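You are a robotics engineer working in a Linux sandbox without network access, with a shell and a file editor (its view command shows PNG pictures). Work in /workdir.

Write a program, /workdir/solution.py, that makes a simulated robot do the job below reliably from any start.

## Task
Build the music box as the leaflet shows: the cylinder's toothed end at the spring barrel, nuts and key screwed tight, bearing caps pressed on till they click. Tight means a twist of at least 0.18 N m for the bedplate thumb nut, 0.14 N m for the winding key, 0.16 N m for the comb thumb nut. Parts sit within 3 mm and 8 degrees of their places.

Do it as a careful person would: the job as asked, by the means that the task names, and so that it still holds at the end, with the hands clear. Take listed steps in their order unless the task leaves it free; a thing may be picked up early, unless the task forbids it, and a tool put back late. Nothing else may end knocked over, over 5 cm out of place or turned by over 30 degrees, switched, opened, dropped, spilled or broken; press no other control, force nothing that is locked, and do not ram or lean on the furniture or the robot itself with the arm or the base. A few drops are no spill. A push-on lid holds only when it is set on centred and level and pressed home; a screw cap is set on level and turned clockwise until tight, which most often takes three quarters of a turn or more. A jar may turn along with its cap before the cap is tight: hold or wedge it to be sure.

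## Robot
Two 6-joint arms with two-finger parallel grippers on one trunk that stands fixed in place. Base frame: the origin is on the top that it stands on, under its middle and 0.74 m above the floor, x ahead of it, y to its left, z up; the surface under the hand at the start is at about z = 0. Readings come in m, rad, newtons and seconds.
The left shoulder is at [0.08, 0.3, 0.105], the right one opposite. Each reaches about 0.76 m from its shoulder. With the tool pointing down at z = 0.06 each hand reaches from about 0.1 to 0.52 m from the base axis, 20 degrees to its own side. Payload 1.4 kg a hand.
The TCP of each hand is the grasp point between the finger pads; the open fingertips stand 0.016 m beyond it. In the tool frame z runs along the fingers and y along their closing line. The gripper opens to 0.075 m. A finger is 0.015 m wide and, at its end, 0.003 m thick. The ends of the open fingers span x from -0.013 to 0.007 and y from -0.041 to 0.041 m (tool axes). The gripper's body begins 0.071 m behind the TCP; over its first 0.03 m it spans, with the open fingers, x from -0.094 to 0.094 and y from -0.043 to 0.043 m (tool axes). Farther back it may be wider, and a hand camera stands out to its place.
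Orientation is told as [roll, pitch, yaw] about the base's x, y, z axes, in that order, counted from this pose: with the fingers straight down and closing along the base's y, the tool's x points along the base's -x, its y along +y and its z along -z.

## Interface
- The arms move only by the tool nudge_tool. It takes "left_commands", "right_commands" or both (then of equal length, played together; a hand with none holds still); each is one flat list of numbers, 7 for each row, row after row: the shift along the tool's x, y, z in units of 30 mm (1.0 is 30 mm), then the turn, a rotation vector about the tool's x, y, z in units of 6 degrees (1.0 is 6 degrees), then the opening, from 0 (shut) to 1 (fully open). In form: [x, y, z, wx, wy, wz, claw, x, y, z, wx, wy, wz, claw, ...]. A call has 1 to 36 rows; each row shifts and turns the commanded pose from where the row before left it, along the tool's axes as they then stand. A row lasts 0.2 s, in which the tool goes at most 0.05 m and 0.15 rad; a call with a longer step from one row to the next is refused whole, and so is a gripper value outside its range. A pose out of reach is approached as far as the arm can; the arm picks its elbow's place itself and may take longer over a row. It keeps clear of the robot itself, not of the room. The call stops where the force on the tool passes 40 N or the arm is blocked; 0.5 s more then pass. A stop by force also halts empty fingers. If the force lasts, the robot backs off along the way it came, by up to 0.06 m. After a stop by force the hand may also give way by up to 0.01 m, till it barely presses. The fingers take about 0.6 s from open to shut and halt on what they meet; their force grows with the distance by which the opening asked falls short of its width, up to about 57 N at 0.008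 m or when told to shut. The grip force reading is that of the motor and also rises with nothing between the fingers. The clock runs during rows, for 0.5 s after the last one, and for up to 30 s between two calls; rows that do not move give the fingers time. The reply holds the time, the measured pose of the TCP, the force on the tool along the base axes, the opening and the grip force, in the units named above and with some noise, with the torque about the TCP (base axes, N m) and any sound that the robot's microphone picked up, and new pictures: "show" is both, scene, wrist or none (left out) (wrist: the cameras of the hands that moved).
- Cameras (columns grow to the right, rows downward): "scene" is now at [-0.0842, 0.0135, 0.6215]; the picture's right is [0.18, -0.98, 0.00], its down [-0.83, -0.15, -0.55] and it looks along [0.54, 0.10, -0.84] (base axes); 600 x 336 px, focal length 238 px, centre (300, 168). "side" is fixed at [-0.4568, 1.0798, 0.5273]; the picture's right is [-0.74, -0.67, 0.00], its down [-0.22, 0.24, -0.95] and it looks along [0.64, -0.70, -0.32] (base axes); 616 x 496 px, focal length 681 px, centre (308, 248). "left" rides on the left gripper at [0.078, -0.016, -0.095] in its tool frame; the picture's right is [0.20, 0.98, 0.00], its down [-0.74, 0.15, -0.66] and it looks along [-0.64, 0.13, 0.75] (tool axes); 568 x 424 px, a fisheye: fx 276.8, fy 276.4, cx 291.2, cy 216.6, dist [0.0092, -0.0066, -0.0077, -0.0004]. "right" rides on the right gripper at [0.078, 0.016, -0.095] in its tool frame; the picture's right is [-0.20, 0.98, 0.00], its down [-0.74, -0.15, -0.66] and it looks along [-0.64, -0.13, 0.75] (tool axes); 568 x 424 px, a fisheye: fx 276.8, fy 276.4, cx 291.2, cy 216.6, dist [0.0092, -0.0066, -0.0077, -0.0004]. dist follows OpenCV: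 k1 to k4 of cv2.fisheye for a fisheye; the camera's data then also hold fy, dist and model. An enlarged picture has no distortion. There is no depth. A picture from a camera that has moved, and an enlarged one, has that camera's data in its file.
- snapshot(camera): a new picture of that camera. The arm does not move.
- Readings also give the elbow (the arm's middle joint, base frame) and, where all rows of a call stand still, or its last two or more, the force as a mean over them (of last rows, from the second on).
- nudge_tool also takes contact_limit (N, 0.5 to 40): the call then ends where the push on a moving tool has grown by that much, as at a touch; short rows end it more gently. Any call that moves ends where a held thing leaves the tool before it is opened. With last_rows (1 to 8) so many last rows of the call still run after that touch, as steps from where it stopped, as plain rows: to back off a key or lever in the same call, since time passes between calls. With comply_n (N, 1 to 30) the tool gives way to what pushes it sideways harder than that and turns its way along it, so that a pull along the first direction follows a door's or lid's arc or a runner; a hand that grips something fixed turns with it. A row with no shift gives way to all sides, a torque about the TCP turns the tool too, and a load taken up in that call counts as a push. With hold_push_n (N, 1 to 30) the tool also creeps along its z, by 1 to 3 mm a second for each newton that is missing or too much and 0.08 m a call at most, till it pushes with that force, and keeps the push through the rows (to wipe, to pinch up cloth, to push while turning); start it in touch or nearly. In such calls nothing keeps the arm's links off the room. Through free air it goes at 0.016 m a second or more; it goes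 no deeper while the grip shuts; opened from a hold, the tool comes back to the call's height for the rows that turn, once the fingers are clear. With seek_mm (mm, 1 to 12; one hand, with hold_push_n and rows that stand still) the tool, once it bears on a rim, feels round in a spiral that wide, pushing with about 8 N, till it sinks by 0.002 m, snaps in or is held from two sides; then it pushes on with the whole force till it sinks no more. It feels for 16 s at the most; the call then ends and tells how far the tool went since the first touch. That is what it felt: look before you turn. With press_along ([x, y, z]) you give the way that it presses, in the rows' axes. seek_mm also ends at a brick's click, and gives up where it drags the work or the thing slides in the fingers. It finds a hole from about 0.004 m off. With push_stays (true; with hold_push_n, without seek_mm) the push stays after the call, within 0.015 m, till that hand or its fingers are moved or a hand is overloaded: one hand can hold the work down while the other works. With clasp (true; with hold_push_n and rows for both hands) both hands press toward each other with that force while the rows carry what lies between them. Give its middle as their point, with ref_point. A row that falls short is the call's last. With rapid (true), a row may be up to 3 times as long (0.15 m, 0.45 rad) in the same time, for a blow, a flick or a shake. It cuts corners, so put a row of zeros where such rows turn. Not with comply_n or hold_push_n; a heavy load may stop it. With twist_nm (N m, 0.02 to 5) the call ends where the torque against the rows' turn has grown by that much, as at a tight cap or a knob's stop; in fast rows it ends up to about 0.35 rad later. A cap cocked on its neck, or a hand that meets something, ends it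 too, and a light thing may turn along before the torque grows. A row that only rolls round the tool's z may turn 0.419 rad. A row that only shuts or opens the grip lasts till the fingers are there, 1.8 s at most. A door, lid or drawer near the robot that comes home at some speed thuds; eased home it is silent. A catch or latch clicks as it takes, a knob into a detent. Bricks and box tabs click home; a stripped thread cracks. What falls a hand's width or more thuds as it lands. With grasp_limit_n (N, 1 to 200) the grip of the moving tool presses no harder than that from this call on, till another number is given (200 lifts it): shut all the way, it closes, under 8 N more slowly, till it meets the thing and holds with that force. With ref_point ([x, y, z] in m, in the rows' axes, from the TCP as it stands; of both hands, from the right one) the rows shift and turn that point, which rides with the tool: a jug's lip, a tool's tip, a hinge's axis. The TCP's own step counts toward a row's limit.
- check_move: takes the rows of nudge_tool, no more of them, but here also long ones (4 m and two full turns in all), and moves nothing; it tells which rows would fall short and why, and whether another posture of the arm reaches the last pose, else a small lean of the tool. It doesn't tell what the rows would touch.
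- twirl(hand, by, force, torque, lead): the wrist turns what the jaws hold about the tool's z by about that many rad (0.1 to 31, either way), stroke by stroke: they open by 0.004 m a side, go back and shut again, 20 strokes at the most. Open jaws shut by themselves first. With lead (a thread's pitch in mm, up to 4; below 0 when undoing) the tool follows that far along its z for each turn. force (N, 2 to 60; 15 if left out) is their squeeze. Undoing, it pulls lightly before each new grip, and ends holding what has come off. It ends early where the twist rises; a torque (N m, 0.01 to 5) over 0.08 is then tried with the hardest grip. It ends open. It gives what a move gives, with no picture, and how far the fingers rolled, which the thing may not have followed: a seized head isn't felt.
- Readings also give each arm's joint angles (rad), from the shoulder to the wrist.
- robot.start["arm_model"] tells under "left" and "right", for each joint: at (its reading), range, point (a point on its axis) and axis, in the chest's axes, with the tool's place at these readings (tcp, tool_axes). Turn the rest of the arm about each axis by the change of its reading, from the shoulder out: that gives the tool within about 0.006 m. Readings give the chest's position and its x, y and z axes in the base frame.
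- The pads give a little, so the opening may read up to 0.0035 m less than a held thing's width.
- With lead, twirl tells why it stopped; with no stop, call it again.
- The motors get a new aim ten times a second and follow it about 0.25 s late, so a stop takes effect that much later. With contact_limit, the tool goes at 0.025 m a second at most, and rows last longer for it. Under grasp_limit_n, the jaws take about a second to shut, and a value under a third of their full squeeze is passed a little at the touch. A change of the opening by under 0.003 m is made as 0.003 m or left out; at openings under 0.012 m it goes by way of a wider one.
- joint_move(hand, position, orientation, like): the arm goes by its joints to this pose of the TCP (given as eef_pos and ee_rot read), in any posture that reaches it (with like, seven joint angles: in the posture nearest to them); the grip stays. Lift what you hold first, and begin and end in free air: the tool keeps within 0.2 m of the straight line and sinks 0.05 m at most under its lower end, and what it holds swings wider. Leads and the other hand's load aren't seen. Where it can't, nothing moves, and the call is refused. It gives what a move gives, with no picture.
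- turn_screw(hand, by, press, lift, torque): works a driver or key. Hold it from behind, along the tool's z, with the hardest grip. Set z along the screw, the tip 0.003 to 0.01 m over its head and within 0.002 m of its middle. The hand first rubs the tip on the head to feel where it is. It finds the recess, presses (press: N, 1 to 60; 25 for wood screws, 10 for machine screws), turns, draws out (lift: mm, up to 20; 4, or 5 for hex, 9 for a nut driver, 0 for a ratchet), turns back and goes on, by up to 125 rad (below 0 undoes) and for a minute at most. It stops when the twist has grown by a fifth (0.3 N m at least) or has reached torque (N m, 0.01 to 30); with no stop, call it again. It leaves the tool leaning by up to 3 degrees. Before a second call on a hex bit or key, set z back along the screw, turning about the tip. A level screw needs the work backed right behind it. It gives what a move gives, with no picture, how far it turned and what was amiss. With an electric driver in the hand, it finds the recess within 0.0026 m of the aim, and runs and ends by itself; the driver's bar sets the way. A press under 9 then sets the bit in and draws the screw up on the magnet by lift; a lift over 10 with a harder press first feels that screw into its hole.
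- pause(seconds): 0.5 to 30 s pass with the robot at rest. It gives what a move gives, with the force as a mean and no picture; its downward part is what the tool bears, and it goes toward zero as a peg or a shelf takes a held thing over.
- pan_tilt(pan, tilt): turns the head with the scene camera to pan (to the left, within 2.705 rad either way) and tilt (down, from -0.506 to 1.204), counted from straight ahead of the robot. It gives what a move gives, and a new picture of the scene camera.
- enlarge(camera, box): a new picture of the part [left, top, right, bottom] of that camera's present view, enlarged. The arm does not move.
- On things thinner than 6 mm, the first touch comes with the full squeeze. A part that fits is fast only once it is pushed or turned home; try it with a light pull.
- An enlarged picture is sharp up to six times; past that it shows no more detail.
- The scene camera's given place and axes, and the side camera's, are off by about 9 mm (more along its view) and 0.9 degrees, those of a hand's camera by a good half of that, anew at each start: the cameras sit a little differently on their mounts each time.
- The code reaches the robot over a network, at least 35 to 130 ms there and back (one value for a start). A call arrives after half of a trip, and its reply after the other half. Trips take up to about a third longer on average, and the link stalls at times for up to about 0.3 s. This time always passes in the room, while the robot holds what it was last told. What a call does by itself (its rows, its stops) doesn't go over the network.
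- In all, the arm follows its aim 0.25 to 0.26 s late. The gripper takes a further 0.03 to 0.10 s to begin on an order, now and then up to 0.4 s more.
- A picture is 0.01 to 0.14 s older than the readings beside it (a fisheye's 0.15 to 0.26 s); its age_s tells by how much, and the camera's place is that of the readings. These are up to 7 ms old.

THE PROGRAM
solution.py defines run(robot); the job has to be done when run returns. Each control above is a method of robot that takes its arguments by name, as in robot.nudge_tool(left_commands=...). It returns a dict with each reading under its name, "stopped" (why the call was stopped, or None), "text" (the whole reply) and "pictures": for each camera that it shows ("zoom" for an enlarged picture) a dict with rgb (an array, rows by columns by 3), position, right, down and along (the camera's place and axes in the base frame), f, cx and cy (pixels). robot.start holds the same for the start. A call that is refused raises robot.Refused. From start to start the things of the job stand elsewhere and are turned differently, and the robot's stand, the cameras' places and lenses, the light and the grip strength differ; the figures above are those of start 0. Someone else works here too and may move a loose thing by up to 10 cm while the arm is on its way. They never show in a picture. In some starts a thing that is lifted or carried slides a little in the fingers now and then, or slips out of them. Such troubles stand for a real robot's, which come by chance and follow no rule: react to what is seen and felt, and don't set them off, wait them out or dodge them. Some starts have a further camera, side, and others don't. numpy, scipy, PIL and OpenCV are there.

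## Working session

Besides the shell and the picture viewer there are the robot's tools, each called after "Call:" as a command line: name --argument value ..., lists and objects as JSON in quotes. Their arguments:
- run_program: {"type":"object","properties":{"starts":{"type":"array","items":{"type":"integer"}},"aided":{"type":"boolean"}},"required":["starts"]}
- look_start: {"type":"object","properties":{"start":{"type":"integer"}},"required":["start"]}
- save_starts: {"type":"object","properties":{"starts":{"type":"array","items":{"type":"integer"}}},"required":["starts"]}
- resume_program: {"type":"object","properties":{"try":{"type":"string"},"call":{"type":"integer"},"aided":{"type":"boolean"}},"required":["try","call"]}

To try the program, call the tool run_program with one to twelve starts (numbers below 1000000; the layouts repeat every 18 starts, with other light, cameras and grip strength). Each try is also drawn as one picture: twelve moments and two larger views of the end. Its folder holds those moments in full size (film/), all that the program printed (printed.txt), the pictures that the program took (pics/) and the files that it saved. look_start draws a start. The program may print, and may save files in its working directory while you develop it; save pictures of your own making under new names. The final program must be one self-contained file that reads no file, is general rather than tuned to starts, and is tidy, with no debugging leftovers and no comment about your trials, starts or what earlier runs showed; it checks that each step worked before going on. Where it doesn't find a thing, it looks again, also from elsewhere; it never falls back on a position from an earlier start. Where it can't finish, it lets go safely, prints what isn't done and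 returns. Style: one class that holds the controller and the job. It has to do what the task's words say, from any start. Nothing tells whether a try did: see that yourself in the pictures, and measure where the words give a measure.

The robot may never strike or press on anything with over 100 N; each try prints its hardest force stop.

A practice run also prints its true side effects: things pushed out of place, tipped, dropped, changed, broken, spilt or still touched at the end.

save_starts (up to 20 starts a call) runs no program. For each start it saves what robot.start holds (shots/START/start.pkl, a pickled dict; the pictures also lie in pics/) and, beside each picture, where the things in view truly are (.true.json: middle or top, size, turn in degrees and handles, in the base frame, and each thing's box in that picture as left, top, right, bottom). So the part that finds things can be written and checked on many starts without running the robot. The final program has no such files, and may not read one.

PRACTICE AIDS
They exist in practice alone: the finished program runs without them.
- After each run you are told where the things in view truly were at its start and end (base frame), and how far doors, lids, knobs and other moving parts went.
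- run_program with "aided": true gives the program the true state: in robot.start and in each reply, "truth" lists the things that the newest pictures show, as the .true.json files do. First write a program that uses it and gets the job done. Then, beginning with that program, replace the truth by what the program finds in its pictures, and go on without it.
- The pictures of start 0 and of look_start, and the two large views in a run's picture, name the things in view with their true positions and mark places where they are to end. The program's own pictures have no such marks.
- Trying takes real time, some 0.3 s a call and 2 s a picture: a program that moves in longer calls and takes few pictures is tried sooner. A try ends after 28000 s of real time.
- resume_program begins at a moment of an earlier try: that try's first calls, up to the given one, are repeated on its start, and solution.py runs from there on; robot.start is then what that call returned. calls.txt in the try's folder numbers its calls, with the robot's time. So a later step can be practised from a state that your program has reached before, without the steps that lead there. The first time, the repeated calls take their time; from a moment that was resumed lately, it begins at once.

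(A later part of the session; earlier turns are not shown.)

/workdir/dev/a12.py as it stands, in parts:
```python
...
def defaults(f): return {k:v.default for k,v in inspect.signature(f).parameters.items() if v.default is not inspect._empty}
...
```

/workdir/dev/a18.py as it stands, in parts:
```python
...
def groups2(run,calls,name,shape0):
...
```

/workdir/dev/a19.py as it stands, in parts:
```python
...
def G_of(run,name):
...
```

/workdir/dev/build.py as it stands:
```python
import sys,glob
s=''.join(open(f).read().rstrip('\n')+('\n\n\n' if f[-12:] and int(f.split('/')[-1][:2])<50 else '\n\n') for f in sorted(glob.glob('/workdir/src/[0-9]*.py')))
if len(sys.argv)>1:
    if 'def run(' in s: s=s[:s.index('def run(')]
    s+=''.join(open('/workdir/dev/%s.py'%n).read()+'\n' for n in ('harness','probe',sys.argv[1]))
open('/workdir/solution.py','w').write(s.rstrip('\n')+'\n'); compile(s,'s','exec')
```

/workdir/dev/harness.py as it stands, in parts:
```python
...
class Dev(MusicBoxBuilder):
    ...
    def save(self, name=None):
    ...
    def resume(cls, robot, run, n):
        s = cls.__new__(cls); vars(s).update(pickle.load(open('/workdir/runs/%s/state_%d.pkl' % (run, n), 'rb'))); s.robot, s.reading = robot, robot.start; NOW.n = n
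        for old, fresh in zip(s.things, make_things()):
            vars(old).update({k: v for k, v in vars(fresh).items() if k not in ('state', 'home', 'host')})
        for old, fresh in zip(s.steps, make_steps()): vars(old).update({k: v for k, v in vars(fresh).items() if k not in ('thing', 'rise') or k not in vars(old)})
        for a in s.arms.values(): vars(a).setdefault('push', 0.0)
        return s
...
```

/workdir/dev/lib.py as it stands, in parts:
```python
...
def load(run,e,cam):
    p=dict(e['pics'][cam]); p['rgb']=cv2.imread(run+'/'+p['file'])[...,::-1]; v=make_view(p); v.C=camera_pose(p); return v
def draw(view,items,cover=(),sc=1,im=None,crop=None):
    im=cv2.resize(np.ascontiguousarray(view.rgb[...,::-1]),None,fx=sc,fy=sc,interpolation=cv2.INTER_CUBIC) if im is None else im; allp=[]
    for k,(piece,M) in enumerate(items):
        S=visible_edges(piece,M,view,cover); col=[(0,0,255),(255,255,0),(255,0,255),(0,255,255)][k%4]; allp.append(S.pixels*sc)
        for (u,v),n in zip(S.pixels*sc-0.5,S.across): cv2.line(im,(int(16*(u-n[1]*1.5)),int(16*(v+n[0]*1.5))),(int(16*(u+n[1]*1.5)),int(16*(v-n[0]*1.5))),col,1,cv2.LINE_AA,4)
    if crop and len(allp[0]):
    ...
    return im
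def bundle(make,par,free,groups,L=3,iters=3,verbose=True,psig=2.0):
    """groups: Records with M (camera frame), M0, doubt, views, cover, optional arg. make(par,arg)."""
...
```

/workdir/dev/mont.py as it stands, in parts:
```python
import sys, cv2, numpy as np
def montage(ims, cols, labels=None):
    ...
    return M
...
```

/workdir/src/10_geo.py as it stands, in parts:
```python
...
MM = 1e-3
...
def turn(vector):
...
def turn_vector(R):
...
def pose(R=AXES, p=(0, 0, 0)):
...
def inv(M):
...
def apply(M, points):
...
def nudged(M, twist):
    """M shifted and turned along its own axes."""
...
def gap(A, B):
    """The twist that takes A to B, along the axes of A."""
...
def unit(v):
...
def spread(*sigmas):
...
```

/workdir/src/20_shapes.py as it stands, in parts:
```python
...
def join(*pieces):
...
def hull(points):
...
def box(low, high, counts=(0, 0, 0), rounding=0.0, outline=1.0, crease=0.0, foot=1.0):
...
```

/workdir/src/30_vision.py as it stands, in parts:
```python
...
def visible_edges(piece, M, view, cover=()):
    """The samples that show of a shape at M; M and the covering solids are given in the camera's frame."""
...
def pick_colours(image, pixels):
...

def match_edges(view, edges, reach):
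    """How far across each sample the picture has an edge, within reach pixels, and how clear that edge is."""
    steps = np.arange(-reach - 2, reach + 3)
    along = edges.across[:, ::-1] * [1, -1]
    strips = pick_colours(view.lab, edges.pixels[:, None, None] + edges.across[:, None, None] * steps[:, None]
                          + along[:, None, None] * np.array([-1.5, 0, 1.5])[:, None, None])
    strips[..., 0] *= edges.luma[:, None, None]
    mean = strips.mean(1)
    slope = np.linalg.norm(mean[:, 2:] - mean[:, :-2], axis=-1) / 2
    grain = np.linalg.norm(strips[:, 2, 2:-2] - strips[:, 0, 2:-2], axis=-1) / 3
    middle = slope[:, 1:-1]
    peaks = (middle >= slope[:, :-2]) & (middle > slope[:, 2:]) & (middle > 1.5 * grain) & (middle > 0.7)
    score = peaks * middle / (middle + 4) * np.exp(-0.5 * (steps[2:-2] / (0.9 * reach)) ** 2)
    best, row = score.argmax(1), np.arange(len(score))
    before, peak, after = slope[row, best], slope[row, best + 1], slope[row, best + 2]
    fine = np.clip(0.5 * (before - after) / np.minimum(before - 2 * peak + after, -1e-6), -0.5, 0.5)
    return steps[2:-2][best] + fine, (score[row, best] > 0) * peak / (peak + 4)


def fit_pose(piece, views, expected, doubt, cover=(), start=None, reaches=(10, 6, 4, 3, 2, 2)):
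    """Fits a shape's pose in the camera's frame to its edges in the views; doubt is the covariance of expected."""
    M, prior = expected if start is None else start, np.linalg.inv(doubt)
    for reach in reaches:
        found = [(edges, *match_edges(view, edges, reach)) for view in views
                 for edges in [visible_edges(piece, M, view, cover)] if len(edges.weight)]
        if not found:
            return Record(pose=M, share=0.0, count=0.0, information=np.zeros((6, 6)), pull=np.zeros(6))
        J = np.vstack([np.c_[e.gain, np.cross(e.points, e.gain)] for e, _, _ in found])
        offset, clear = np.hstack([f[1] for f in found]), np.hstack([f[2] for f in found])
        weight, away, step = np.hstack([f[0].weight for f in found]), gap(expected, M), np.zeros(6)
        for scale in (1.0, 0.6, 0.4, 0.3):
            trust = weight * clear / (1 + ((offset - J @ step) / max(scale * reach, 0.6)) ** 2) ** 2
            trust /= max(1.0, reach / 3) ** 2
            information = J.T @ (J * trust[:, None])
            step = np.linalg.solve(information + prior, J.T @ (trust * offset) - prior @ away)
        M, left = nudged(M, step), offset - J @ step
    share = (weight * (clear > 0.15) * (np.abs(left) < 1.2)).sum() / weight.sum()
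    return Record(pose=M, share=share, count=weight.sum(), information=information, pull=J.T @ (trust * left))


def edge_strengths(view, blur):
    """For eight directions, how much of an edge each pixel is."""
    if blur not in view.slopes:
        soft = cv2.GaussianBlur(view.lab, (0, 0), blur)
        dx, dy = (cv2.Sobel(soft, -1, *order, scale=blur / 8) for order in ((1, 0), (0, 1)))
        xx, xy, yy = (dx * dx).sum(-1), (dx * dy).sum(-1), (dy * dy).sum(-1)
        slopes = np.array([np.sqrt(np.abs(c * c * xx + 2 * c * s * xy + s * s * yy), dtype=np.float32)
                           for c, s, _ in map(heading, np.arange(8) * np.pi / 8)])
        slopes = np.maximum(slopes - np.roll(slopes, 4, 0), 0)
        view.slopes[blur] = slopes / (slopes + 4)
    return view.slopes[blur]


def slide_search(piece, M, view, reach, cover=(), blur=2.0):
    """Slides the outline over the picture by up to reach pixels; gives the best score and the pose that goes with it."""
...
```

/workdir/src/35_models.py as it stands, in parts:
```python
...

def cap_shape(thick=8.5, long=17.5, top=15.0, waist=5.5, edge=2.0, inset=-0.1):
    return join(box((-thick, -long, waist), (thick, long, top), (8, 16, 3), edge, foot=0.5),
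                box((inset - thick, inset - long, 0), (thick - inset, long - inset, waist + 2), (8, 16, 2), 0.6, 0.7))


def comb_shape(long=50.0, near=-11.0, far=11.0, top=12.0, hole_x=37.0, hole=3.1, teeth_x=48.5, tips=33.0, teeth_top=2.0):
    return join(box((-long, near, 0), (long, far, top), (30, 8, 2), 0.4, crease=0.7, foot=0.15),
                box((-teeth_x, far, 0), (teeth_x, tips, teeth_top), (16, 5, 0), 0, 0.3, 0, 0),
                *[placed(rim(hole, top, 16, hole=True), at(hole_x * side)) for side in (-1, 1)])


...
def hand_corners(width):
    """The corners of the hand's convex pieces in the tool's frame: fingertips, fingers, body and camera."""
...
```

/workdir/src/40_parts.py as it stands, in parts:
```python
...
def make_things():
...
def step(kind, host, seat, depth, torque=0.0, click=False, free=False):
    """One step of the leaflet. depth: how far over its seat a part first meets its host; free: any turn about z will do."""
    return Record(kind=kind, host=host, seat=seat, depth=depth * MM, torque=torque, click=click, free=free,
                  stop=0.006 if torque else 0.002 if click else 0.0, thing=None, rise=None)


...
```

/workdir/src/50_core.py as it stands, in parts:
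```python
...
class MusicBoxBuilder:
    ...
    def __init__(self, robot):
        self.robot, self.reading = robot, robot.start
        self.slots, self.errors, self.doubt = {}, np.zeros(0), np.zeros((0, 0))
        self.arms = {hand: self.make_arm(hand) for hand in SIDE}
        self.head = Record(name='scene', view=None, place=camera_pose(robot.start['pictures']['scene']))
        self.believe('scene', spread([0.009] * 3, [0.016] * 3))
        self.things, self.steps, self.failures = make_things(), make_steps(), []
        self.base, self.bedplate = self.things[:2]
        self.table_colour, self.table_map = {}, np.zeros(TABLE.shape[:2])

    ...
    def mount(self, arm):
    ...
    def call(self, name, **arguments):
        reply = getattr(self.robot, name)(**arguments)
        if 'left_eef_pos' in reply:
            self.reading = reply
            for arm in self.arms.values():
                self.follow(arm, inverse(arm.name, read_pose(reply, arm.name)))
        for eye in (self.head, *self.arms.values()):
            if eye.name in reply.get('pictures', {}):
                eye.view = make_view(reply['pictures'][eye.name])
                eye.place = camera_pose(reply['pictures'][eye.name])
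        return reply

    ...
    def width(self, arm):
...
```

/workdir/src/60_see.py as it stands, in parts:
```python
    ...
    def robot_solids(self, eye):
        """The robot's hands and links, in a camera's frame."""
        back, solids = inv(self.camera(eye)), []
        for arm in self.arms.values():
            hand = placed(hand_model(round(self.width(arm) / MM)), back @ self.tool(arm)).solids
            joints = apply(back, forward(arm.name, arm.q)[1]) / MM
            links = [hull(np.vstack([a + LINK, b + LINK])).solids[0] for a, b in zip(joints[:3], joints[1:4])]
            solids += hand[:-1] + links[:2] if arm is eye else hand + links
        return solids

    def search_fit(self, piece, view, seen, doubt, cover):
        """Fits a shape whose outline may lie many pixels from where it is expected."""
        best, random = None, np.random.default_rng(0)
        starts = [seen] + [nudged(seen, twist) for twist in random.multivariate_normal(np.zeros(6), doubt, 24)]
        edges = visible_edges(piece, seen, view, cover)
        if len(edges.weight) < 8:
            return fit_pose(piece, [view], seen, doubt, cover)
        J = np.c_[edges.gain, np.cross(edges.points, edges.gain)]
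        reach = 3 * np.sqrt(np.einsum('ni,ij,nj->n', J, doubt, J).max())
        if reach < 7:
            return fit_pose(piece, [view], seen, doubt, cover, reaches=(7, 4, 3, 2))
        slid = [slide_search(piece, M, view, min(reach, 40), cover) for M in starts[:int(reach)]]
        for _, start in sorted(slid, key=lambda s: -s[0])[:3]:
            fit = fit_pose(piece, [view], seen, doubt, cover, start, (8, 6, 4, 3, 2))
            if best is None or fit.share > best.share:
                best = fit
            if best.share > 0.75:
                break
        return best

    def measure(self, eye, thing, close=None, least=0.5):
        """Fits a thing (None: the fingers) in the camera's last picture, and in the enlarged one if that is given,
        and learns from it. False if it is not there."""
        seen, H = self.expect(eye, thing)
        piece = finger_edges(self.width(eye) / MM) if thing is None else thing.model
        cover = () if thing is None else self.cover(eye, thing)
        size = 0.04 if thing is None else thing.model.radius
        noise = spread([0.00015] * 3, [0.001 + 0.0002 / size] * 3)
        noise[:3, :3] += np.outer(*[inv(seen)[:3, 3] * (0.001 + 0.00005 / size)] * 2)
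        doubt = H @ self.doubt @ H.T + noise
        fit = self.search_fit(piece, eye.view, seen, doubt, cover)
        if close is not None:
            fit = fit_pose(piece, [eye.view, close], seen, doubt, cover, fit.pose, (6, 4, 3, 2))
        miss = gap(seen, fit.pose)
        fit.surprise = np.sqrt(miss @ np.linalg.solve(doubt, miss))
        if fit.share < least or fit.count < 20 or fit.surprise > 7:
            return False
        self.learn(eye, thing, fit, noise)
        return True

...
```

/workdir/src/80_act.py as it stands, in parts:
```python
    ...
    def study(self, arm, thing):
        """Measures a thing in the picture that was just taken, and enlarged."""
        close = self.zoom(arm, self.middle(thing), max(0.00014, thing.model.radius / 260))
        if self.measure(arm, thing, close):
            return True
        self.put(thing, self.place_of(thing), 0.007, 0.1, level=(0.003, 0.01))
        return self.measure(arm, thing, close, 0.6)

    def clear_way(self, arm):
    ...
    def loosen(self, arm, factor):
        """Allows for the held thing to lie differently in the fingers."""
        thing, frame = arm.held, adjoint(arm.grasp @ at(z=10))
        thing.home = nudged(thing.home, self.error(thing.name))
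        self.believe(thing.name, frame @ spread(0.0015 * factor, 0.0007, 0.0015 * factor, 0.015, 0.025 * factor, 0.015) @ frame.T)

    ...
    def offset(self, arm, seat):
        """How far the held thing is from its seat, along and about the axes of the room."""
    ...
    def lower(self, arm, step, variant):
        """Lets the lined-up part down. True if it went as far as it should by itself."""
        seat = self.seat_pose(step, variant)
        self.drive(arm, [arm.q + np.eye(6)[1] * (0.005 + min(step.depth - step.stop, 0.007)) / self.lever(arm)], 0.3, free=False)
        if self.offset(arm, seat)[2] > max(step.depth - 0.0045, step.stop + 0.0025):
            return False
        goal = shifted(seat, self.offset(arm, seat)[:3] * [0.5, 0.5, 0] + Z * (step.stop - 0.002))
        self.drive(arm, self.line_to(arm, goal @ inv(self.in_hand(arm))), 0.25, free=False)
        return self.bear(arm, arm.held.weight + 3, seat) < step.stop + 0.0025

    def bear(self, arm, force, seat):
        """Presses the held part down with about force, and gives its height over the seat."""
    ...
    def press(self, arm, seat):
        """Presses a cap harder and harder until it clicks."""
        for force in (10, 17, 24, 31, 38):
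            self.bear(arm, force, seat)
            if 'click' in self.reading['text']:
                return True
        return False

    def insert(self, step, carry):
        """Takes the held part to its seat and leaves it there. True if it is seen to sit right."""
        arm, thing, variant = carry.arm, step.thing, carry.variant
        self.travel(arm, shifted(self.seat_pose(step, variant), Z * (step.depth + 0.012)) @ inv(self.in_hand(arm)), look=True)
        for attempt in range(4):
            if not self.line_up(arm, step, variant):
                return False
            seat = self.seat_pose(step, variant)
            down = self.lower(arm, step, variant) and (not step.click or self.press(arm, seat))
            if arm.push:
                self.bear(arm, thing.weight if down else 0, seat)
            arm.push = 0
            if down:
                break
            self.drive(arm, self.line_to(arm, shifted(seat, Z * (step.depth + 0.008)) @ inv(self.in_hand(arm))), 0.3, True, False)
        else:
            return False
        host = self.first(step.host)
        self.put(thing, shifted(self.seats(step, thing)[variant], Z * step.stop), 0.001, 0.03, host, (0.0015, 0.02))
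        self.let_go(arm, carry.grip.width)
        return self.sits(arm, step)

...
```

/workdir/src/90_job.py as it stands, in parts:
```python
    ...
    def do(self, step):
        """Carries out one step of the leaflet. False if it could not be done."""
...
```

View /workdir/dev/m1.png

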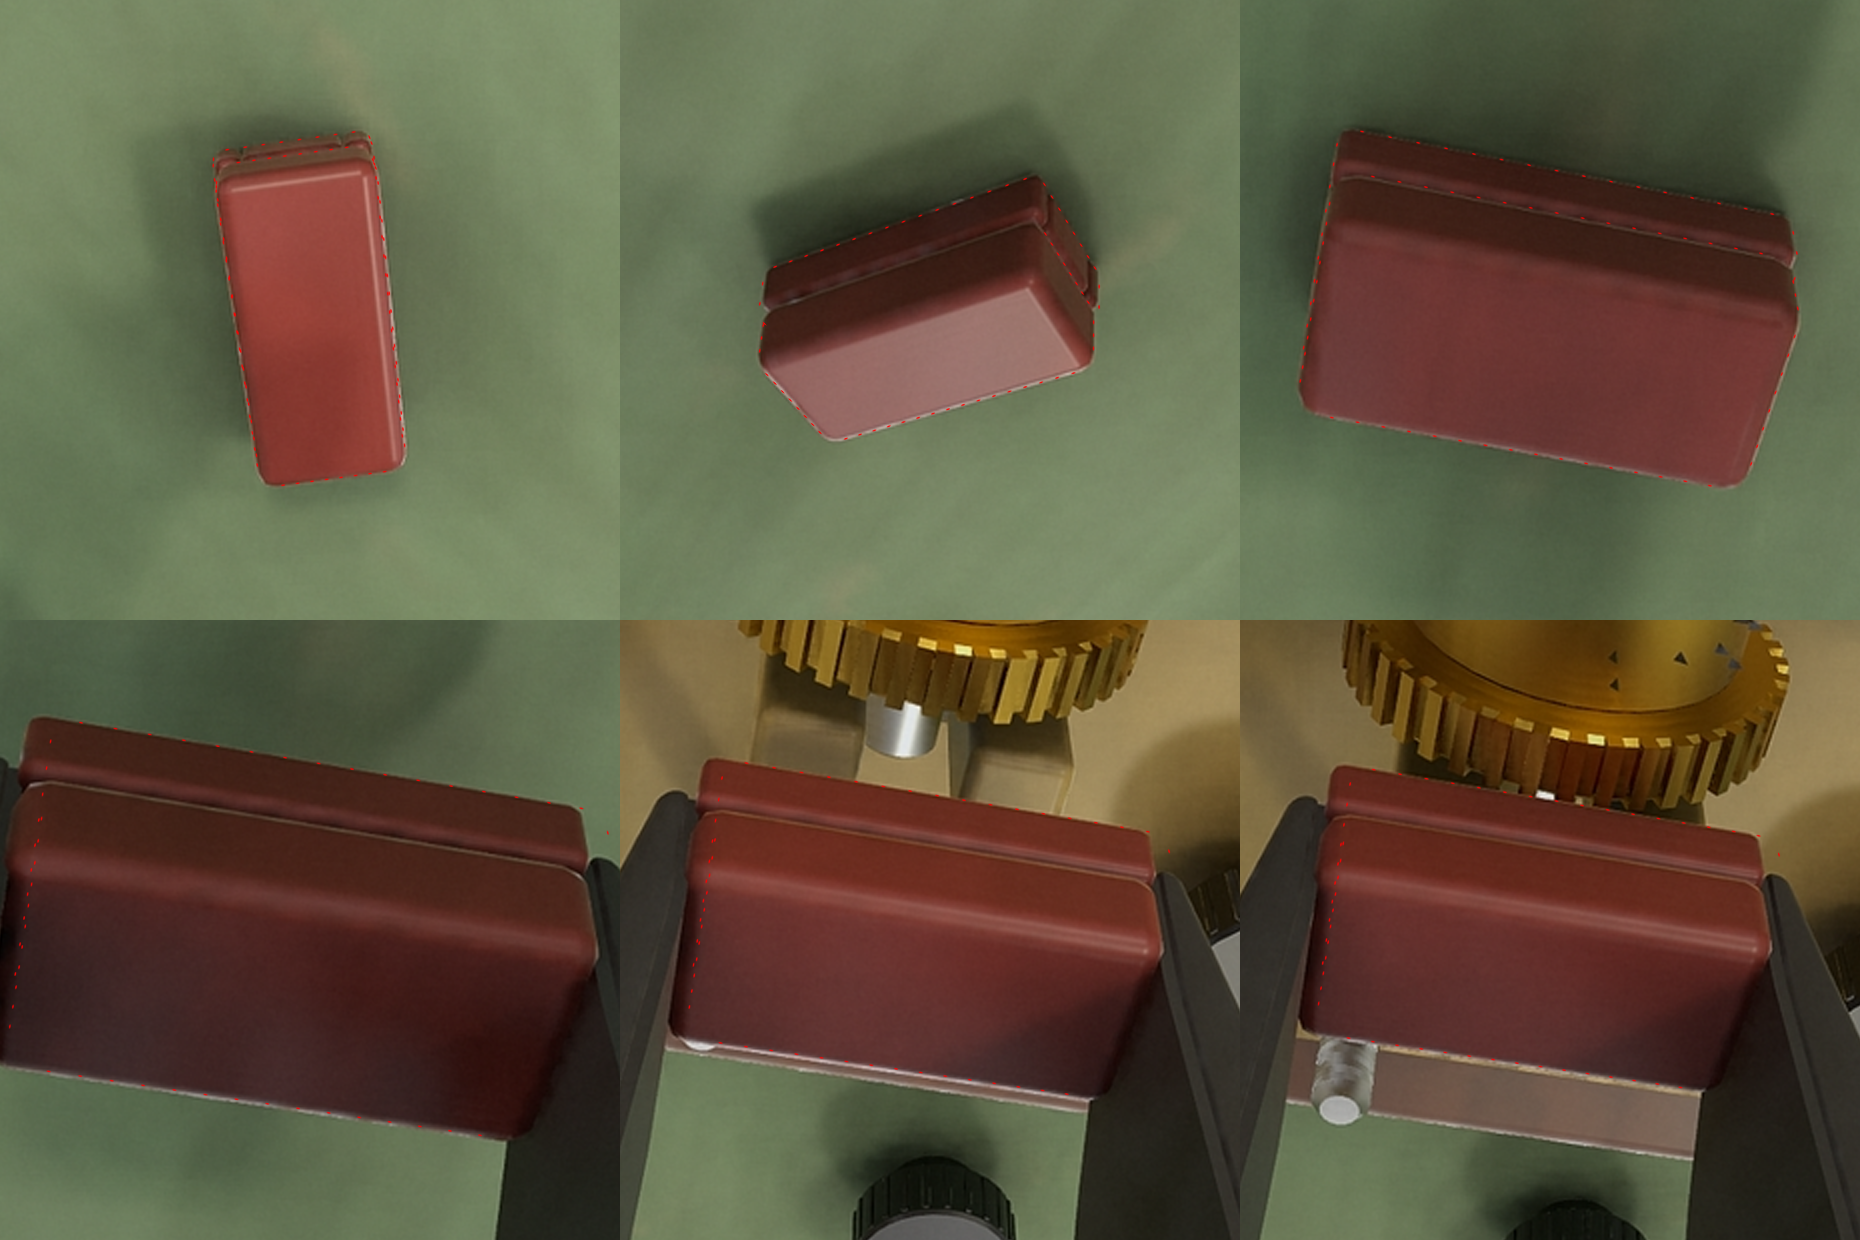

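```bash
cd /workdir/dev && cat > a22.py <<'E'
from a18 import *
from a19 import G_of
f=cap_shape; par=dict(defaults(f),thick=8.47,top=14.63,waist=5.37,edge=1.78,inset=-0.18)
G=G_of('021','cap')[:6]; ims=[]
for g in G:
    M=g.e['mount']['left']; z=g.views[-1]
    d=spread([.003]*3,[.02]*3); sc,M1=slide_search(f(**par),g.M,z,30,(),2.0)
    fit=fit_pose(f(**par),[z],g.M,d,(),M1,reaches=(16,12,8,6,4,3,2))
    print(g.e['n'],'%.2f'%fit.share,(M@g.M)[:3,3]*1e3,'->',(M@fit.pose)[:3,3]*1e3,turn_vector((M@fit.pose)[:3,:3]@(M@g.M)[:3,:3].T)*1e3, 'cam',M[:3,3]*1e3)
    ims.append(draw(z,[(f(**par),fit.pose)],(),2,crop=680))
cv2.imwrite('/workdir/dev/m1.png',montage(ims[1:3],3))
E
python3 a22.py; grep -n errors -A1 ../runs/014*/trace.txt; grep fingers ../runs/014*/trace.txt
```

```text
263 0.97 [-2.29  0.1  51.89] -> [-2.33  0.16 51.68] [-3.46 -2.74 -2.09] cam [ 80.38 -15.61 -90.53]
269 0.91 [-0.65  1.79 20.57] -> [-0.15  0.31 19.72] [ 1.64 -2.47  0.28] cam [ 80.38 -15.61 -90.53]
271 0.80 [-0.82  1.8  20.86] -> [-0.39  0.34 20.1 ] [ 1.26 -2.75 -0.24] cam [ 80.38 -15.63 -90.5 ]
276 0.83 [-0.74  1.78 20.74] -> [-0.15  0.42 19.8 ] [-3.63 -1.43 -3.94] cam [ 80.39 -15.63 -90.48]
280 0.80 [-0.83  1.51 20.9 ] -> [-0.4   0.34 20.15] [ 0.66 -1.68 -0.95] cam [ 80.39 -15.63 -90.48]
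283 0.85 [-0.86  1.52 20.94] -> [-0.35  0.32 20.06] [ 2.71 -3.52  0.66] cam [ 80.4  -15.64 -90.48]
13:[11] errors [ -3.46  15.98   1.19 -50.89   8.27  10.82] [-9.34 -0.32  3.43 -4.31 -3.61 -0.89] [-4.89 -2.32  2.78 -0.37  5.15  2.2 ]
14-[14]   see l fingers 0.95 n240 s1.4 [ 1.3 -1.7  4.4 -4.4  9.6 -2.1]
--
26:[20] errors [  8.02   5.14   7.89  31.74  -0.1  -41.94] [ 7.71 -1.33  0.6   4.02 -0.45  0.73] [ 0.53 -5.36  0.82 -5.48  7.4   5.05]
27-[20] CHECKPOINT calibrated clock 51.0 real 38
[5]   see r fingers 0.97 n238 s1.1 [-3.4  2.6  3.5 -3.8 -2.3 -3.2]
[6]   see r fingers 0.92 n126 s0.6 [-0.2 -0.   0.1 -1.6  0.  -1.6]
[7]   see r fingers 0.99 n126 s0.3 [ 0.  -0.   0.  -0.4 -1.7 -1.2]
[9]   see r fingers 0.95 n240 s0.2 [ 0.   0.  -0.  -0.4 -0.5  0.5]
[10]   see r fingers 0.91 n126 s0.4 [-0.  -0.1  0.  -0.5 -0.6 -2.2]
[11]   see r fingers 0.91 n126 s0.4 [-0.1 -0.   0.  -0.6  0.  -0.8]
[14]   see l fingers 0.95 n240 s1.4 [ 1.3 -1.7  4.4 -4.4  9.6 -2.1]
[15]   see l fingers 0.94 n126 s0.8 [-0.1  0.   0.1  1.4  3.9 -2.8]
[16]   see l fingers 0.92 n126 s0.6 [-0.  -0.1  0.  -2.8  0.9 -2.2]
[18]   see l fingers 0.96 n241 s0.4 [ 0.   0.   0.   0.6  1.1 -0.4]
[19]   see l fingers 0.91 n126 s0.3 [-0.  -0.   0.  -0.4  0.9 -1.1]
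[20]   see l fingers 0.94 n126 s0.4 [-0.   0.  -0.   1.9  1.2 -1.1]
```

```bash
cd /workdir/dev && cat > inhand.py <<'E'
"""inhand.py run.. : error of held part relative to bedplate at each sight, vs truth"""
from lib import *
NAMES = {'spring barrel': 'barrel', 'pinned cylinder': 'cylinder', 'steel comb': 'comb', 'governor fan': 'fan', 'bedplate thumb nut': 'bedplate nut', 'winding key': 'key', 'bearing cap': 'cap', 'comb thumb nut': 'comb nut'}
T={t.name:t for t in make_things()}; CEN={'bedplate':(0,0,26),'cylinder':(0,0,0),'comb':(0,11,6),'governor':(0,0,23.5),'barrel':(0,0,12),'fan':(0,0,7),'key':(0,0,14),'cap':(0,0,7.5),'bedplate nut':(0,0,9),'comb nut':(0,0,9)}
for r in sys.argv[1:]:
  for run in sorted(glob.glob('/workdir/runs/%s*'%r)):
    log=pickle.load(open(run+'/log.pkl','rb')); truth=None; bed=None; out={}
    for e in log:
        if e.get('truth'):
            truth=e['truth']; bed=next((t for t in truth if t['name']=='bedplate'),bed)
        f=[n for h,n,M,q in e.get('fits',[]) if n]
        if ('bedplate',1) not in f and ('base',0) not in f or not truth or not bed or e['things'][('bedplate',1)][0]!='fitted': continue
        B=e['things'][('bedplate',1)][1]
        for h,n,M,q in e['fits']:
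            if n and e['things'][n][0]=='held':
                c=apply(e['things'][n][1],np.array(CEN.get(n[0],(0,0,13)))*MM); ts=[np.array(t['centre']) for t in truth if NAMES.get(t['name'],t['name'])==n[0]]
                if not ts: continue
                t=min(ts,key=lambda x:np.linalg.norm(x-c)); R=turn(Z*np.radians(bed['yaw']))
                err=B[:3,:3]@(R.T@(t-bed['centre']))+apply(B,[0,0,.026])-c; sight=unit(c-e['cam'][h][:3,3]); out.setdefault((n,h),[]).append(np.r_[err,err@sight]*1e3)
    for k,v in out.items(): print(run[-12:],k,len(v),'true-est',np.mean(v,0).round(1),'sd',np.std(v,0).round(1))
E
python3 inhand.py 016 021 022
```

```text
/021_start13 (('cylinder', 2), 'right') 3 true-est [ 0.  -0.5 -0.1 -0.3] sd [0.4 0.2 0.1 0.3]
/021_start13 (('cap', 12), 'left') 11 true-est [ 1.6 -2.4  2.3 -3.5] sd [0.3 0.3 0.3 0.3]
/022_start13 (('cap', 12), 'left') 4 true-est [ 1.2 -2.3  3.9 -4.7] sd [0.5 0.3 3.1 2.2]
```

```bash
cd /workdir && python3 - <<'E'
s=open('src/35_models.py').read()
a=s.index('def cap_shape'); b=s.index('def comb_shape')
s=s[:a]+'''def cap_shape(thick=8.3, long=17.15, top=14.4, waist=5.3, edge=1.75, skirt_thick=8.47, skirt_long=17.2, hem=0.8):
    return join(box((-thick, -long, waist), (thick, long, top), (8, 14, 4), edge, foot=0.5),
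                box((-skirt_thick, -skirt_long, 0), (skirt_thick, skirt_long, waist), (8, 14, 5), hem))


'''+s[b:]
open('src/35_models.py','w').write(s)
s=open('src/60_see.py').read()
a=s.index('    def search_fit'); b=s.index('    def measure')
s=s[:a]+'''    def search_fit(self, piece, view, seen, doubt, cover):
        """Fits a shape whose outline may lie many pixels from where it is expected."""
        edges = visible_edges(piece, seen, view, cover)
        J = np.c_[edges.gain, np.cross(edges.points, edges.gain)]
        reach = 3 * np.sqrt(np.einsum('ni,ij,nj->n', J, doubt, J).max(initial=0))
        best = fit_pose(piece, [view], seen, doubt, cover, reaches=(7, 4, 3, 2))
        if reach < 7 or best.share > 0.85:
            return best
        twists = np.random.default_rng(0).multivariate_normal(np.zeros(6), doubt, min(int(reach), 24))
        slid = [slide_search(piece, nudged(seen, twist), view, min(reach, 40), cover) for twist in [np.zeros(6), *twists]]
        fits = [fit_pose(piece, [view], seen, doubt, cover, start, (8, 6, 4, 3, 2)) for _, start in sorted(slid, key=lambda s: -s[0])[:3]]
        return max([best, *fits], key=lambda fit: fit.share - 0.01 * fit.surprise ** 2)

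'''+s[b:]
s=s.replace('''        miss = gap(seen, fit.pose)
        fit.surprise = np.sqrt(miss @ np.linalg.solve(doubt, miss))
''','')
open('src/60_see.py','w').write(s)
s=open('src/30_vision.py').read()
s=s.replace("return Record(pose=M, share=0.0, count=0.0, information","return Record(pose=M, share=0.0, count=0.0, surprise=0.0, information")
s=s.replace('''    return Record(pose=M, share=share, count=weight.sum(), information=information, pull=J.T @ (trust * left))''','''    return Record(pose=M, share=share, count=weight.sum(), surprise=np.sqrt((away + step) @ prior @ (away + step)),
                  information=information, pull=J.T @ (trust * left))''')
open('src/30_vision.py','w').write(s)
s=open('src/50_core.py').read()
open('src/50_core.py','w').write(s)
s=open('src/80_act.py').read()
s=s.replace("spread(0.0015 * factor, 0.0007, 0.0015 * factor,","spread(0.0015 * factor, 0.0004, 0.0015 * factor,")
open('src/80_act.py','w').write(s)
E
cat > dev/a21.py <<'E'
from a18 import *
from a19 import G_of
f=cap_shape; par=defaults(f)
log=pickle.load(open('/workdir/runs/012_start13/log.pkl','rb')); ns=[e['n'] for e in log if e['tag']=='left cap' and 'zoom' in e['pics']]
H=[g for g in G_of('021','cap')][:4]
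for g in H[1:]:
    m=g.e['mount']['left']; g.M=g.M0=inv(m)@pose((m@g.M)[:3,:3],np.array([1.2,0,17.9])*MM)
G=groups2('012',ns,'left cap',f())+H
for g in G: g.views=g.views[-1:]; g.doubt=spread([.01]*3,[.02]*3)
for L in (8,5,4,3): par=bundle(lambda d,a:f(**d),par,[k for k in par if k not in ('long',)],G,L,2,L<4,psig=1.0)
print('share',np.array([g.share for g in G]),[(g.e['mount']['left']@g.M)[:3,3]*1e3 for g in H])
cv2.imwrite('/workdir/dev/m1.png',montage([draw(g.views[0],[(f(**par),g.M)],g.cover,2,crop=680) for g in G[3:6]],3))
E
cd dev; python3 a21.py
```

```text
mad 0.13 thick=8.25(0.05) top=14.77(0.22) waist=5.97(0.21) edge=1.95(0.27) skirt_thick=8.66(0.07) skirt_long=17.27(0.07) hem=1.70(0.33)
share [0.87 0.99 0.91 0.96 0.98 1.   1.  ] [array([-0.34, -0.16, 48.74]), array([ 2.03, -0.05, 17.03]), array([ 1.71,  0.13, 17.73]), array([ 1.94, -0.03, 17.39])]
```

```bash
cd /workdir && sed -i 's/def cap_shape(.*/def cap_shape(thick=8.3, long=17.25, top=14.85, waist=6.0, edge=2.0, skirt_thick=8.65, skirt_long=17.35, hem=1.6):/' src/35_models.py && python3 dev/build.py x_e
```

```text
(no output)
```

Call:
resume_program --try "021_start13" --call 260 --aided true

```text
start 13: the program ran to its end; ended at 419 s after 30 calls; force stops 0; side effects: mb bearing2 is still touched; picture: runs/023_start13/film.png
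truly, at the start (base frame, m): bedplate middle [0.47, 0.385, 0.026], turned -90.0 degrees; spring barrel middle [0.325, 0.488, 0.012], turned -151.0 degrees; pinned cylinder middle [0.495, -0.203, 0.018], turned -83.0 degrees; steel comb middle [0.388, -0.162, 0.006], turned -110.0 degrees; governor middle [0.208, -0.264, 0.024], turned 76.0 degrees; governor fan middle [0.156, 0.028, 0.007], turned -105.0 degrees; large bell middle [0.313, -0.282, 0.013], turned -112.0 degrees; middle bell middle [0.593, -0.409, 0.013], turned -107.0 degrees; small bell middle [0.228, 0.009, 0.013], turned 158.0 degrees; bedplate thumb nut middle [0.358, 0.271, 0.009], turned 93.0 degrees; bedplate thumb nut middle [0.291, 0.421, 0.009], turned -2.0 degrees; winding key middle [0.269, 0.277, 0.007], turned -102.0 degrees; bearing cap middle [0.216, 0.346, 0.008], turned -38.0 degrees; bearing cap middle [0.171, 0.442, 0.008], turned -92.0 degrees; comb thumb nut middle [0.411, -0.312, 0.009], turned 144.0 degrees; comb thumb nut middle [0.409, -0.422, 0.009], turned 104.0 degrees
truly, at the end (base frame, m): bedplate middle [0.375, 0.08, 0.055], turned -90.0 degrees; spring barrel middle [0.325, 0.488, 0.012], turned -151.0 degrees; pinned cylinder middle [0.389, 0.08, 0.058], turned -90.0 degrees; steel comb middle [0.388, -0.162, 0.006], turned -110.0 degrees; governor middle [0.208, -0.264, 0.024], turned 76.0 degrees; governor fan middle [0.156, 0.028, 0.007], turned -105.0 degrees; large bell middle [0.313, -0.282, 0.013], turned -112.0 degrees; middle bell middle [0.593, -0.409, 0.013], turned -107.0 degrees; small bell middle [0.228, 0.009, 0.013], turned 158.0 degrees; bedplate thumb nut middle [0.358, 0.271, 0.009], turned 93.0 degrees; bedplate thumb nut middle [0.338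, 0.18, 0.043], turned -83.0 degrees; winding key middle [0.269, 0.277, 0.007], turned -102.0 degrees; bearing cap middle [0.216, 0.346, 0.008], turned -38.0 degrees; bearing cap middle [0.388, 0.146, 0.076], turned -90.0 degrees; comb thumb nut middle [0.411, -0.312, 0.009], turned 144.0 degrees; comb thumb nut middle [0.409, -0.422, 0.009], turned 104.0 degrees
```

```bash
cd /workdir && cat runs/023*/trace.txt | cut -c1-170 | grep -v 'see l b'; cd dev; python3 inhand.py 023
```

```text
[260] plan cap#12 0.0s left lean 0 -> [0.39 0.14 0.07];
[263]   see l cap#12 0.96 n148 s2.2 [-2.5  1.5  2.2 -2.   5.7 -1.3]
[264]   settle 1 calls 0.4 [0.7 0.5 1.3]
[266]   settle 1 calls 0.4 [-0.1  0.4 -0.3]
[269]   see l cap#12 0.79 n90 s1.6 [ 0.3 -1.6 -0.2 20.9  3.5 -1.3]
[269] took True 0.0343 [-1.2  1.7 -2.7]
[269] took True 0.0343 [-1.2   1.7  -2.7  -0.02 -0.05 -0.03]
[271]   see l cap#12 0.75 n90 s0.6 [-0.   0.  -0.2 -5.1  2.5 -1.2]
[274]   settle 3 calls 0.9 [ 0.3 -0.3 -1.1]
[276]   see l cap#12 0.79 n80 s0.6 [ 0.  -0.2  0.2 -8.9  1.5 -1.1]
[278]   settle 2 calls 0.5 [0.3 0.2 0.5]
[280]   see l cap#12 0.82 n90 s0.5 [ 0.  -0.1  0.1 -8.9  0.9 -1.1]
[280]   settle 0 calls 1.0 [0.5 0.1 0.7]
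[280] lined True
[280] CHECKPOINT lined clock 407.5 real 34
[281] lower False [  0.9  -0.2  10.5 -14.7 -15.4 -10.1] -> [-0.3  0.2  5.  -9.7 -0.1 -8.3] [-3.5  1.8  3. ]
[282] TEXT heard: snap
[282]   bear 3: 0.3 [-0.6  0.9  4.1]
[282] [ -1.32   0.32   0.33  -3.15  12.7  -10.49] [{'name': 'bearing cap', 'centre': [0.388, 0.146, 0.076], 'size': [0.017, 0.035, 0.015], 'yaw': -90.0, 'tilt': 1, 'foot_
[283]   bear 6: -0.1 [-1.4  0.5  8.1]
[283] [ -1.56   0.66  -0.14  -1.25  14.76 -10.52] [{'name': 'bearing cap', 'centre': [0.388, 0.146, 0.076], 'size': [0.017, 0.035, 0.015], 'yaw': -90.0, 'tilt': 1, 'foot_
[284]   bear 10: -0.7 [-0.3  0.4  9.5]
[284] [ -1.69   1.17  -0.72  -0.36  15.8  -10.53] [{'name': 'bearing cap', 'centre': [0.388, 0.146, 0.076], 'size': [0.017, 0.035, 0.015], 'yaw': -90.0, 'tilt': 1, 'foot_
[285]   bear 15: -1.7 [-3.2  0.9 14.7]
[285] [ -2.42   1.12  -1.65   2.96  18.25 -10.45] [{'name': 'bearing cap', 'centre': [0.388, 0.146, 0.076], 'size': [0.017, 0.035, 0.015], 'yaw': -90.0, 'tilt': 1, 'foot_
[286]   bear 20: -2.5 [-1.5 -0.5 19.8]
[286] [-2.63  1.82 -2.47  4.64 21.96 -8.45] [{'name': 'bearing cap', 'centre': [0.388, 0.146, 0.076], 'size': [0.017, 0.035, 0.015], 'yaw': -90.0, 'tilt': 1, 'foot_top_z'
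[287]   bear 25: -6.7 [ 0.8  0.2 23.8]
[287] [ -5.18   2.14  -6.68   9.51  35.25 -10.37] [{'name': 'bearing cap', 'centre': [0.388, 0.146, 0.076], 'size': [0.017, 0.035, 0.015], 'yaw': -90.0, 'tilt': 1, 'foot_
[288]   bear 30: -8.6 [-0.8  0.5 27.9]
[288] [-4.95  2.76 -8.59 12.22 37.97 -8.36] [{'name': 'bearing cap', 'centre': [0.388, 0.146, 0.076], 'size': [0.017, 0.035, 0.015], 'yaw': -90.0, 'tilt': 0, 'foot_top_z'
[290]   MISS left base#0 share 0.26 n 166
[290]   MISS left bedplate#1 share 0.30 n 109
[290]   see l cap#12 0.72 n50 s0.4 [ 0.  -0.   0.1 -1.8 -2.3  1.8]
[290] [-4.68  2.81 -8.54 11.03 37.86 -8.09]
/023_start13 (('cap', 12), 'left') 3 true-est [ 1.4 -0.1 -0.6  0.3] sd [0.2 0.4 0.4 0.4]
```

```bash
cd /workdir/dev && cat > a22.py <<'E'
from a18 import *
from a19 import G_of
G=G_of('023','cap')[:4]; ims=[]; P=cap_shape()
for g in G[1:]:
    M=g.e['mount']['left']; z=g.views[-1]; print(g.e['n'],(M@g.M)[:3,3]*1e3,(M@g.e['things'][('cap',12)][1])[:0], (inv(g.e['tool']['left'])@g.e['things'][('cap',12)][1])[:3,3]*1e3)
    ims.append(draw(z,[(P,g.M)],g.cover,1.4,crop=600))
g=G[1]; ims[2]=draw(g.views[0],[(P,g.M)],g.cover,4,crop=600)
cv2.imwrite('/workdir/dev/m1.png',montage(ims,3))
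E
python3 a22.py
```

```text
269 [ 1.47  1.13 20.7 ] [] [ 1.37  1.19 20.81]
271 [ 1.32  1.2  21.04] [] [ 0.8   2.32 21.31]
276 [ 1.51  1.17 20.76] [] [ 1.28  1.76 21.02]
```

View /workdir/dev/m1.png

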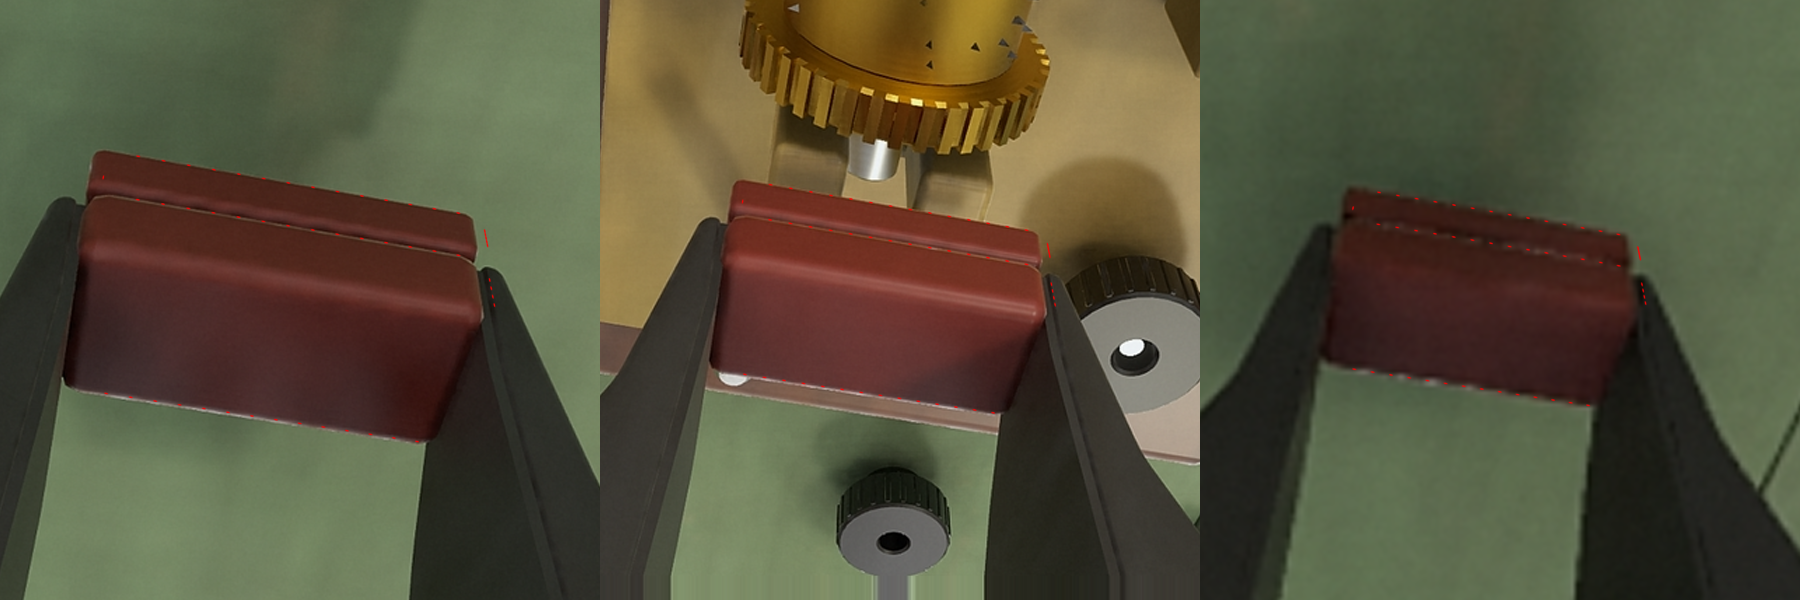

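```bash
cd /workdir && python3 - <<'E'
s=open('src/30_vision.py').read()
a=s.index('def match_edges'); b=s.index('def edge_strengths')
s=s[:a]+'''def match_edges(view, edges, reach, likely=0.0, leeway=1e3):
    """How far across each sample the picture has an edge, within reach pixels, and how clear that edge is.
    Edges count for less the more they lie beyond leeway from the likely offset."""
    steps = np.arange(-reach - 2, reach + 3)
    along = edges.across[:, ::-1] * [1, -1]
    strips = pick_colours(view.lab, edges.pixels[:, None, None] + edges.across[:, None, None] * steps[:, None]
                          + along[:, None, None] * np.array([-1.5, 0, 1.5])[:, None, None])
    strips[..., 0] *= edges.luma[:, None, None]
    mean = strips.mean(1)
    slope = np.linalg.norm(mean[:, 2:] - mean[:, :-2], axis=-1) / 2
    grain = np.linalg.norm(strips[:, 2, 2:-2] - strips[:, 0, 2:-2], axis=-1) / 3
    middle = slope[:, 1:-1]
    peaks = (middle >= slope[:, :-2]) & (middle > slope[:, 2:]) & (middle > 1.5 * grain) & (middle > 0.7)
    clear = peaks * middle / (middle + 4) * np.exp(-0.5 * ((steps[2:-2, None] - likely) / leeway).T ** 4)
    best, row = (clear * np.exp(-0.5 * (steps[2:-2] / (0.9 * reach)) ** 2)).argmax(1), np.arange(len(clear))
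    before, peak, after = slope[row, best], slope[row, best + 1], slope[row, best + 2]
    fine = np.clip(0.5 * (before - after) / np.minimum(before - 2 * peak + after, -1e-6), -0.5, 0.5)
    return steps[2:-2][best] + fine, clear[row, best]


def pixel_doubt(edges, doubt):
    """How each sample moves across the picture for a twist of the shape, and how far it may be off."""
    J = np.c_[edges.gain, np.cross(edges.points, edges.gain)]
    return J, np.sqrt(np.einsum('ni,ij,nj->n', J, doubt, J))


def fit_pose(piece, views, expected, doubt, cover=(), start=None, reaches=(10, 6, 4, 3, 2, 2)):
    """Fits a shape's pose in the camera's frame to its edges in the views, of which the last is the finest;
    doubt is the covariance of expected."""
    M, prior = expected if start is None else start, np.linalg.inv(doubt)
    for widest in reaches:
        found, away, step = [], gap(expected, M), np.zeros(6)
        for view in views:
            edges, reach = visible_edges(piece, M, view, cover), widest if view is views[-1] else 2
            if len(edges.weight):
                J, sigma = pixel_doubt(edges, doubt)
                found.append(np.c_[J, *match_edges(view, edges, reach, -J @ away, 3 * sigma + 1), edges.weight, reach + 0 * sigma])
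        if not found:
            return Record(pose=M, share=0.0, count=0.0, surprise=0.0)
        J, (offset, clear, weight, reach) = np.vstack(found)[:, :6], np.vstack(found)[:, 6:].T
        for scale in (1.0, 0.6, 0.4, 0.3):
            trust = weight * clear / (1 + ((offset - J @ step) / np.maximum(scale * reach, 0.6)) ** 2) ** 2
            trust /= np.maximum(1.0, reach / 3) ** 2
            information = J.T @ (J * trust[:, None])
            step = np.linalg.solve(information + prior, J.T @ (trust * offset) - prior @ away)
        M, left = nudged(M, step), offset - J @ step
    share = (weight * (clear > 0.15) * (np.abs(left) < 1.2)).sum() / weight.sum()
    return Record(pose=M, share=share, count=weight.sum(), surprise=np.sqrt((away + step) @ prior @ (away + step)),
                  information=information, pull=J.T @ (trust * left))


'''+s[b:]
open('src/30_vision.py','w').write(s)
s=open('src/60_see.py').read()
s=s.replace('''        edges = visible_edges(piece, seen, view, cover)
        J = np.c_[edges.gain, np.cross(edges.points, edges.gain)]
        reach = 3 * np.sqrt(np.einsum('ni,ij,nj->n', J, doubt, J).max(initial=0))
''','''        reach = 3 * pixel_doubt(visible_edges(piece, seen, view, cover), doubt)[1].max(initial=0)
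''')
s=s.replace("fit.pose, (6, 4, 3, 2))","fit.pose, (9, 6, 4, 3, 2))")
s=s.replace('''            solids += hand[:-1] + links[:2] if arm is eye else hand + links
''','''            if arm is eye:
                fingers = [apply(inv(self.mount(arm)), piece * MM) / MM for piece in hand_corners(self.width(arm) / MM)[:4]]
                hand, links = [hull(np.vstack([piece, 0.8 * piece])).solids[0] for piece in fingers] + hand[4:-1], links[:2]
            solids += hand + links
''')
s=s.replace('''        """The robot's hands and links, in a camera's frame."""''','''        """The robot's hands and links, in a camera's frame. A hand's own fingers also spoil the edges in front of them."""''')
open('src/60_see.py','w').write(s)
s=open('src/80_act.py').read()
s=s.replace("""        for force in (10, 17, 24, 31, 38):
            self.bear(arm, force, seat)
            if 'click' in self.reading['text']:
                return True
        return False""","""        for force in (6, 10, 14, 18, 22, 26, 30, 35):
            if self.snapped:
                break
            self.bear(arm, force, seat)
        return self.snapped""")
s=s.replace("""            down = self.lower(arm, step, variant) and (not step.click or self.press(arm, seat))
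""","""            self.snapped = False
            down = self.lower(arm, step, variant) and (not step.click or self.press(arm, seat))
""")
s=s.replace("""        if self.offset(arm, seat)[2] > max(step.depth - 0.0045, step.stop + 0.0025):
            return False
""","""        if self.offset(arm, seat)[2] > max(step.depth - 0.0045, step.stop + 0.0025):
            return False
        if step.click:
            return True
""")
open('src/80_act.py','w').write(s)
s=open('src/40_parts.py').read()
s=s.replace("0.002 if click","0.004 if click")
open('src/40_parts.py','w').write(s)
s=open('src/50_core.py').read()
s=s.replace("""        if 'left_eef_pos' in reply:
            self.reading = reply
""","""        if 'left_eef_pos' in reply:
            self.reading, self.snapped = reply, self.snapped or 'snap' in reply['text'].partition('heard:')[2].split('\\n')[0]
""")
s=s.replace("self.robot, self.reading = robot, robot.start","self.robot, self.reading, self.snapped = robot, robot.start, False")
open('src/50_core.py','w').write(s)
s=open('dev/harness.py').read()
s=s.replace("        return s\n    def force","        vars(s).setdefault('snapped', False)\n        return s\n    def force")
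open('dev/harness.py','w').write(s)
E
cat > dev/x_e.py <<'E'
def run(robot):
    s = Dev.resume(robot,'021_start13',260)
    try:
        for k in (4,5,6):
            ok=s.do(s.steps[k]); s.save('step %d %s'%(k,ok))
            if not ok: break
    finally: s.save()
E
python3 dev/build.py x_e
```

```text
(no output)
```

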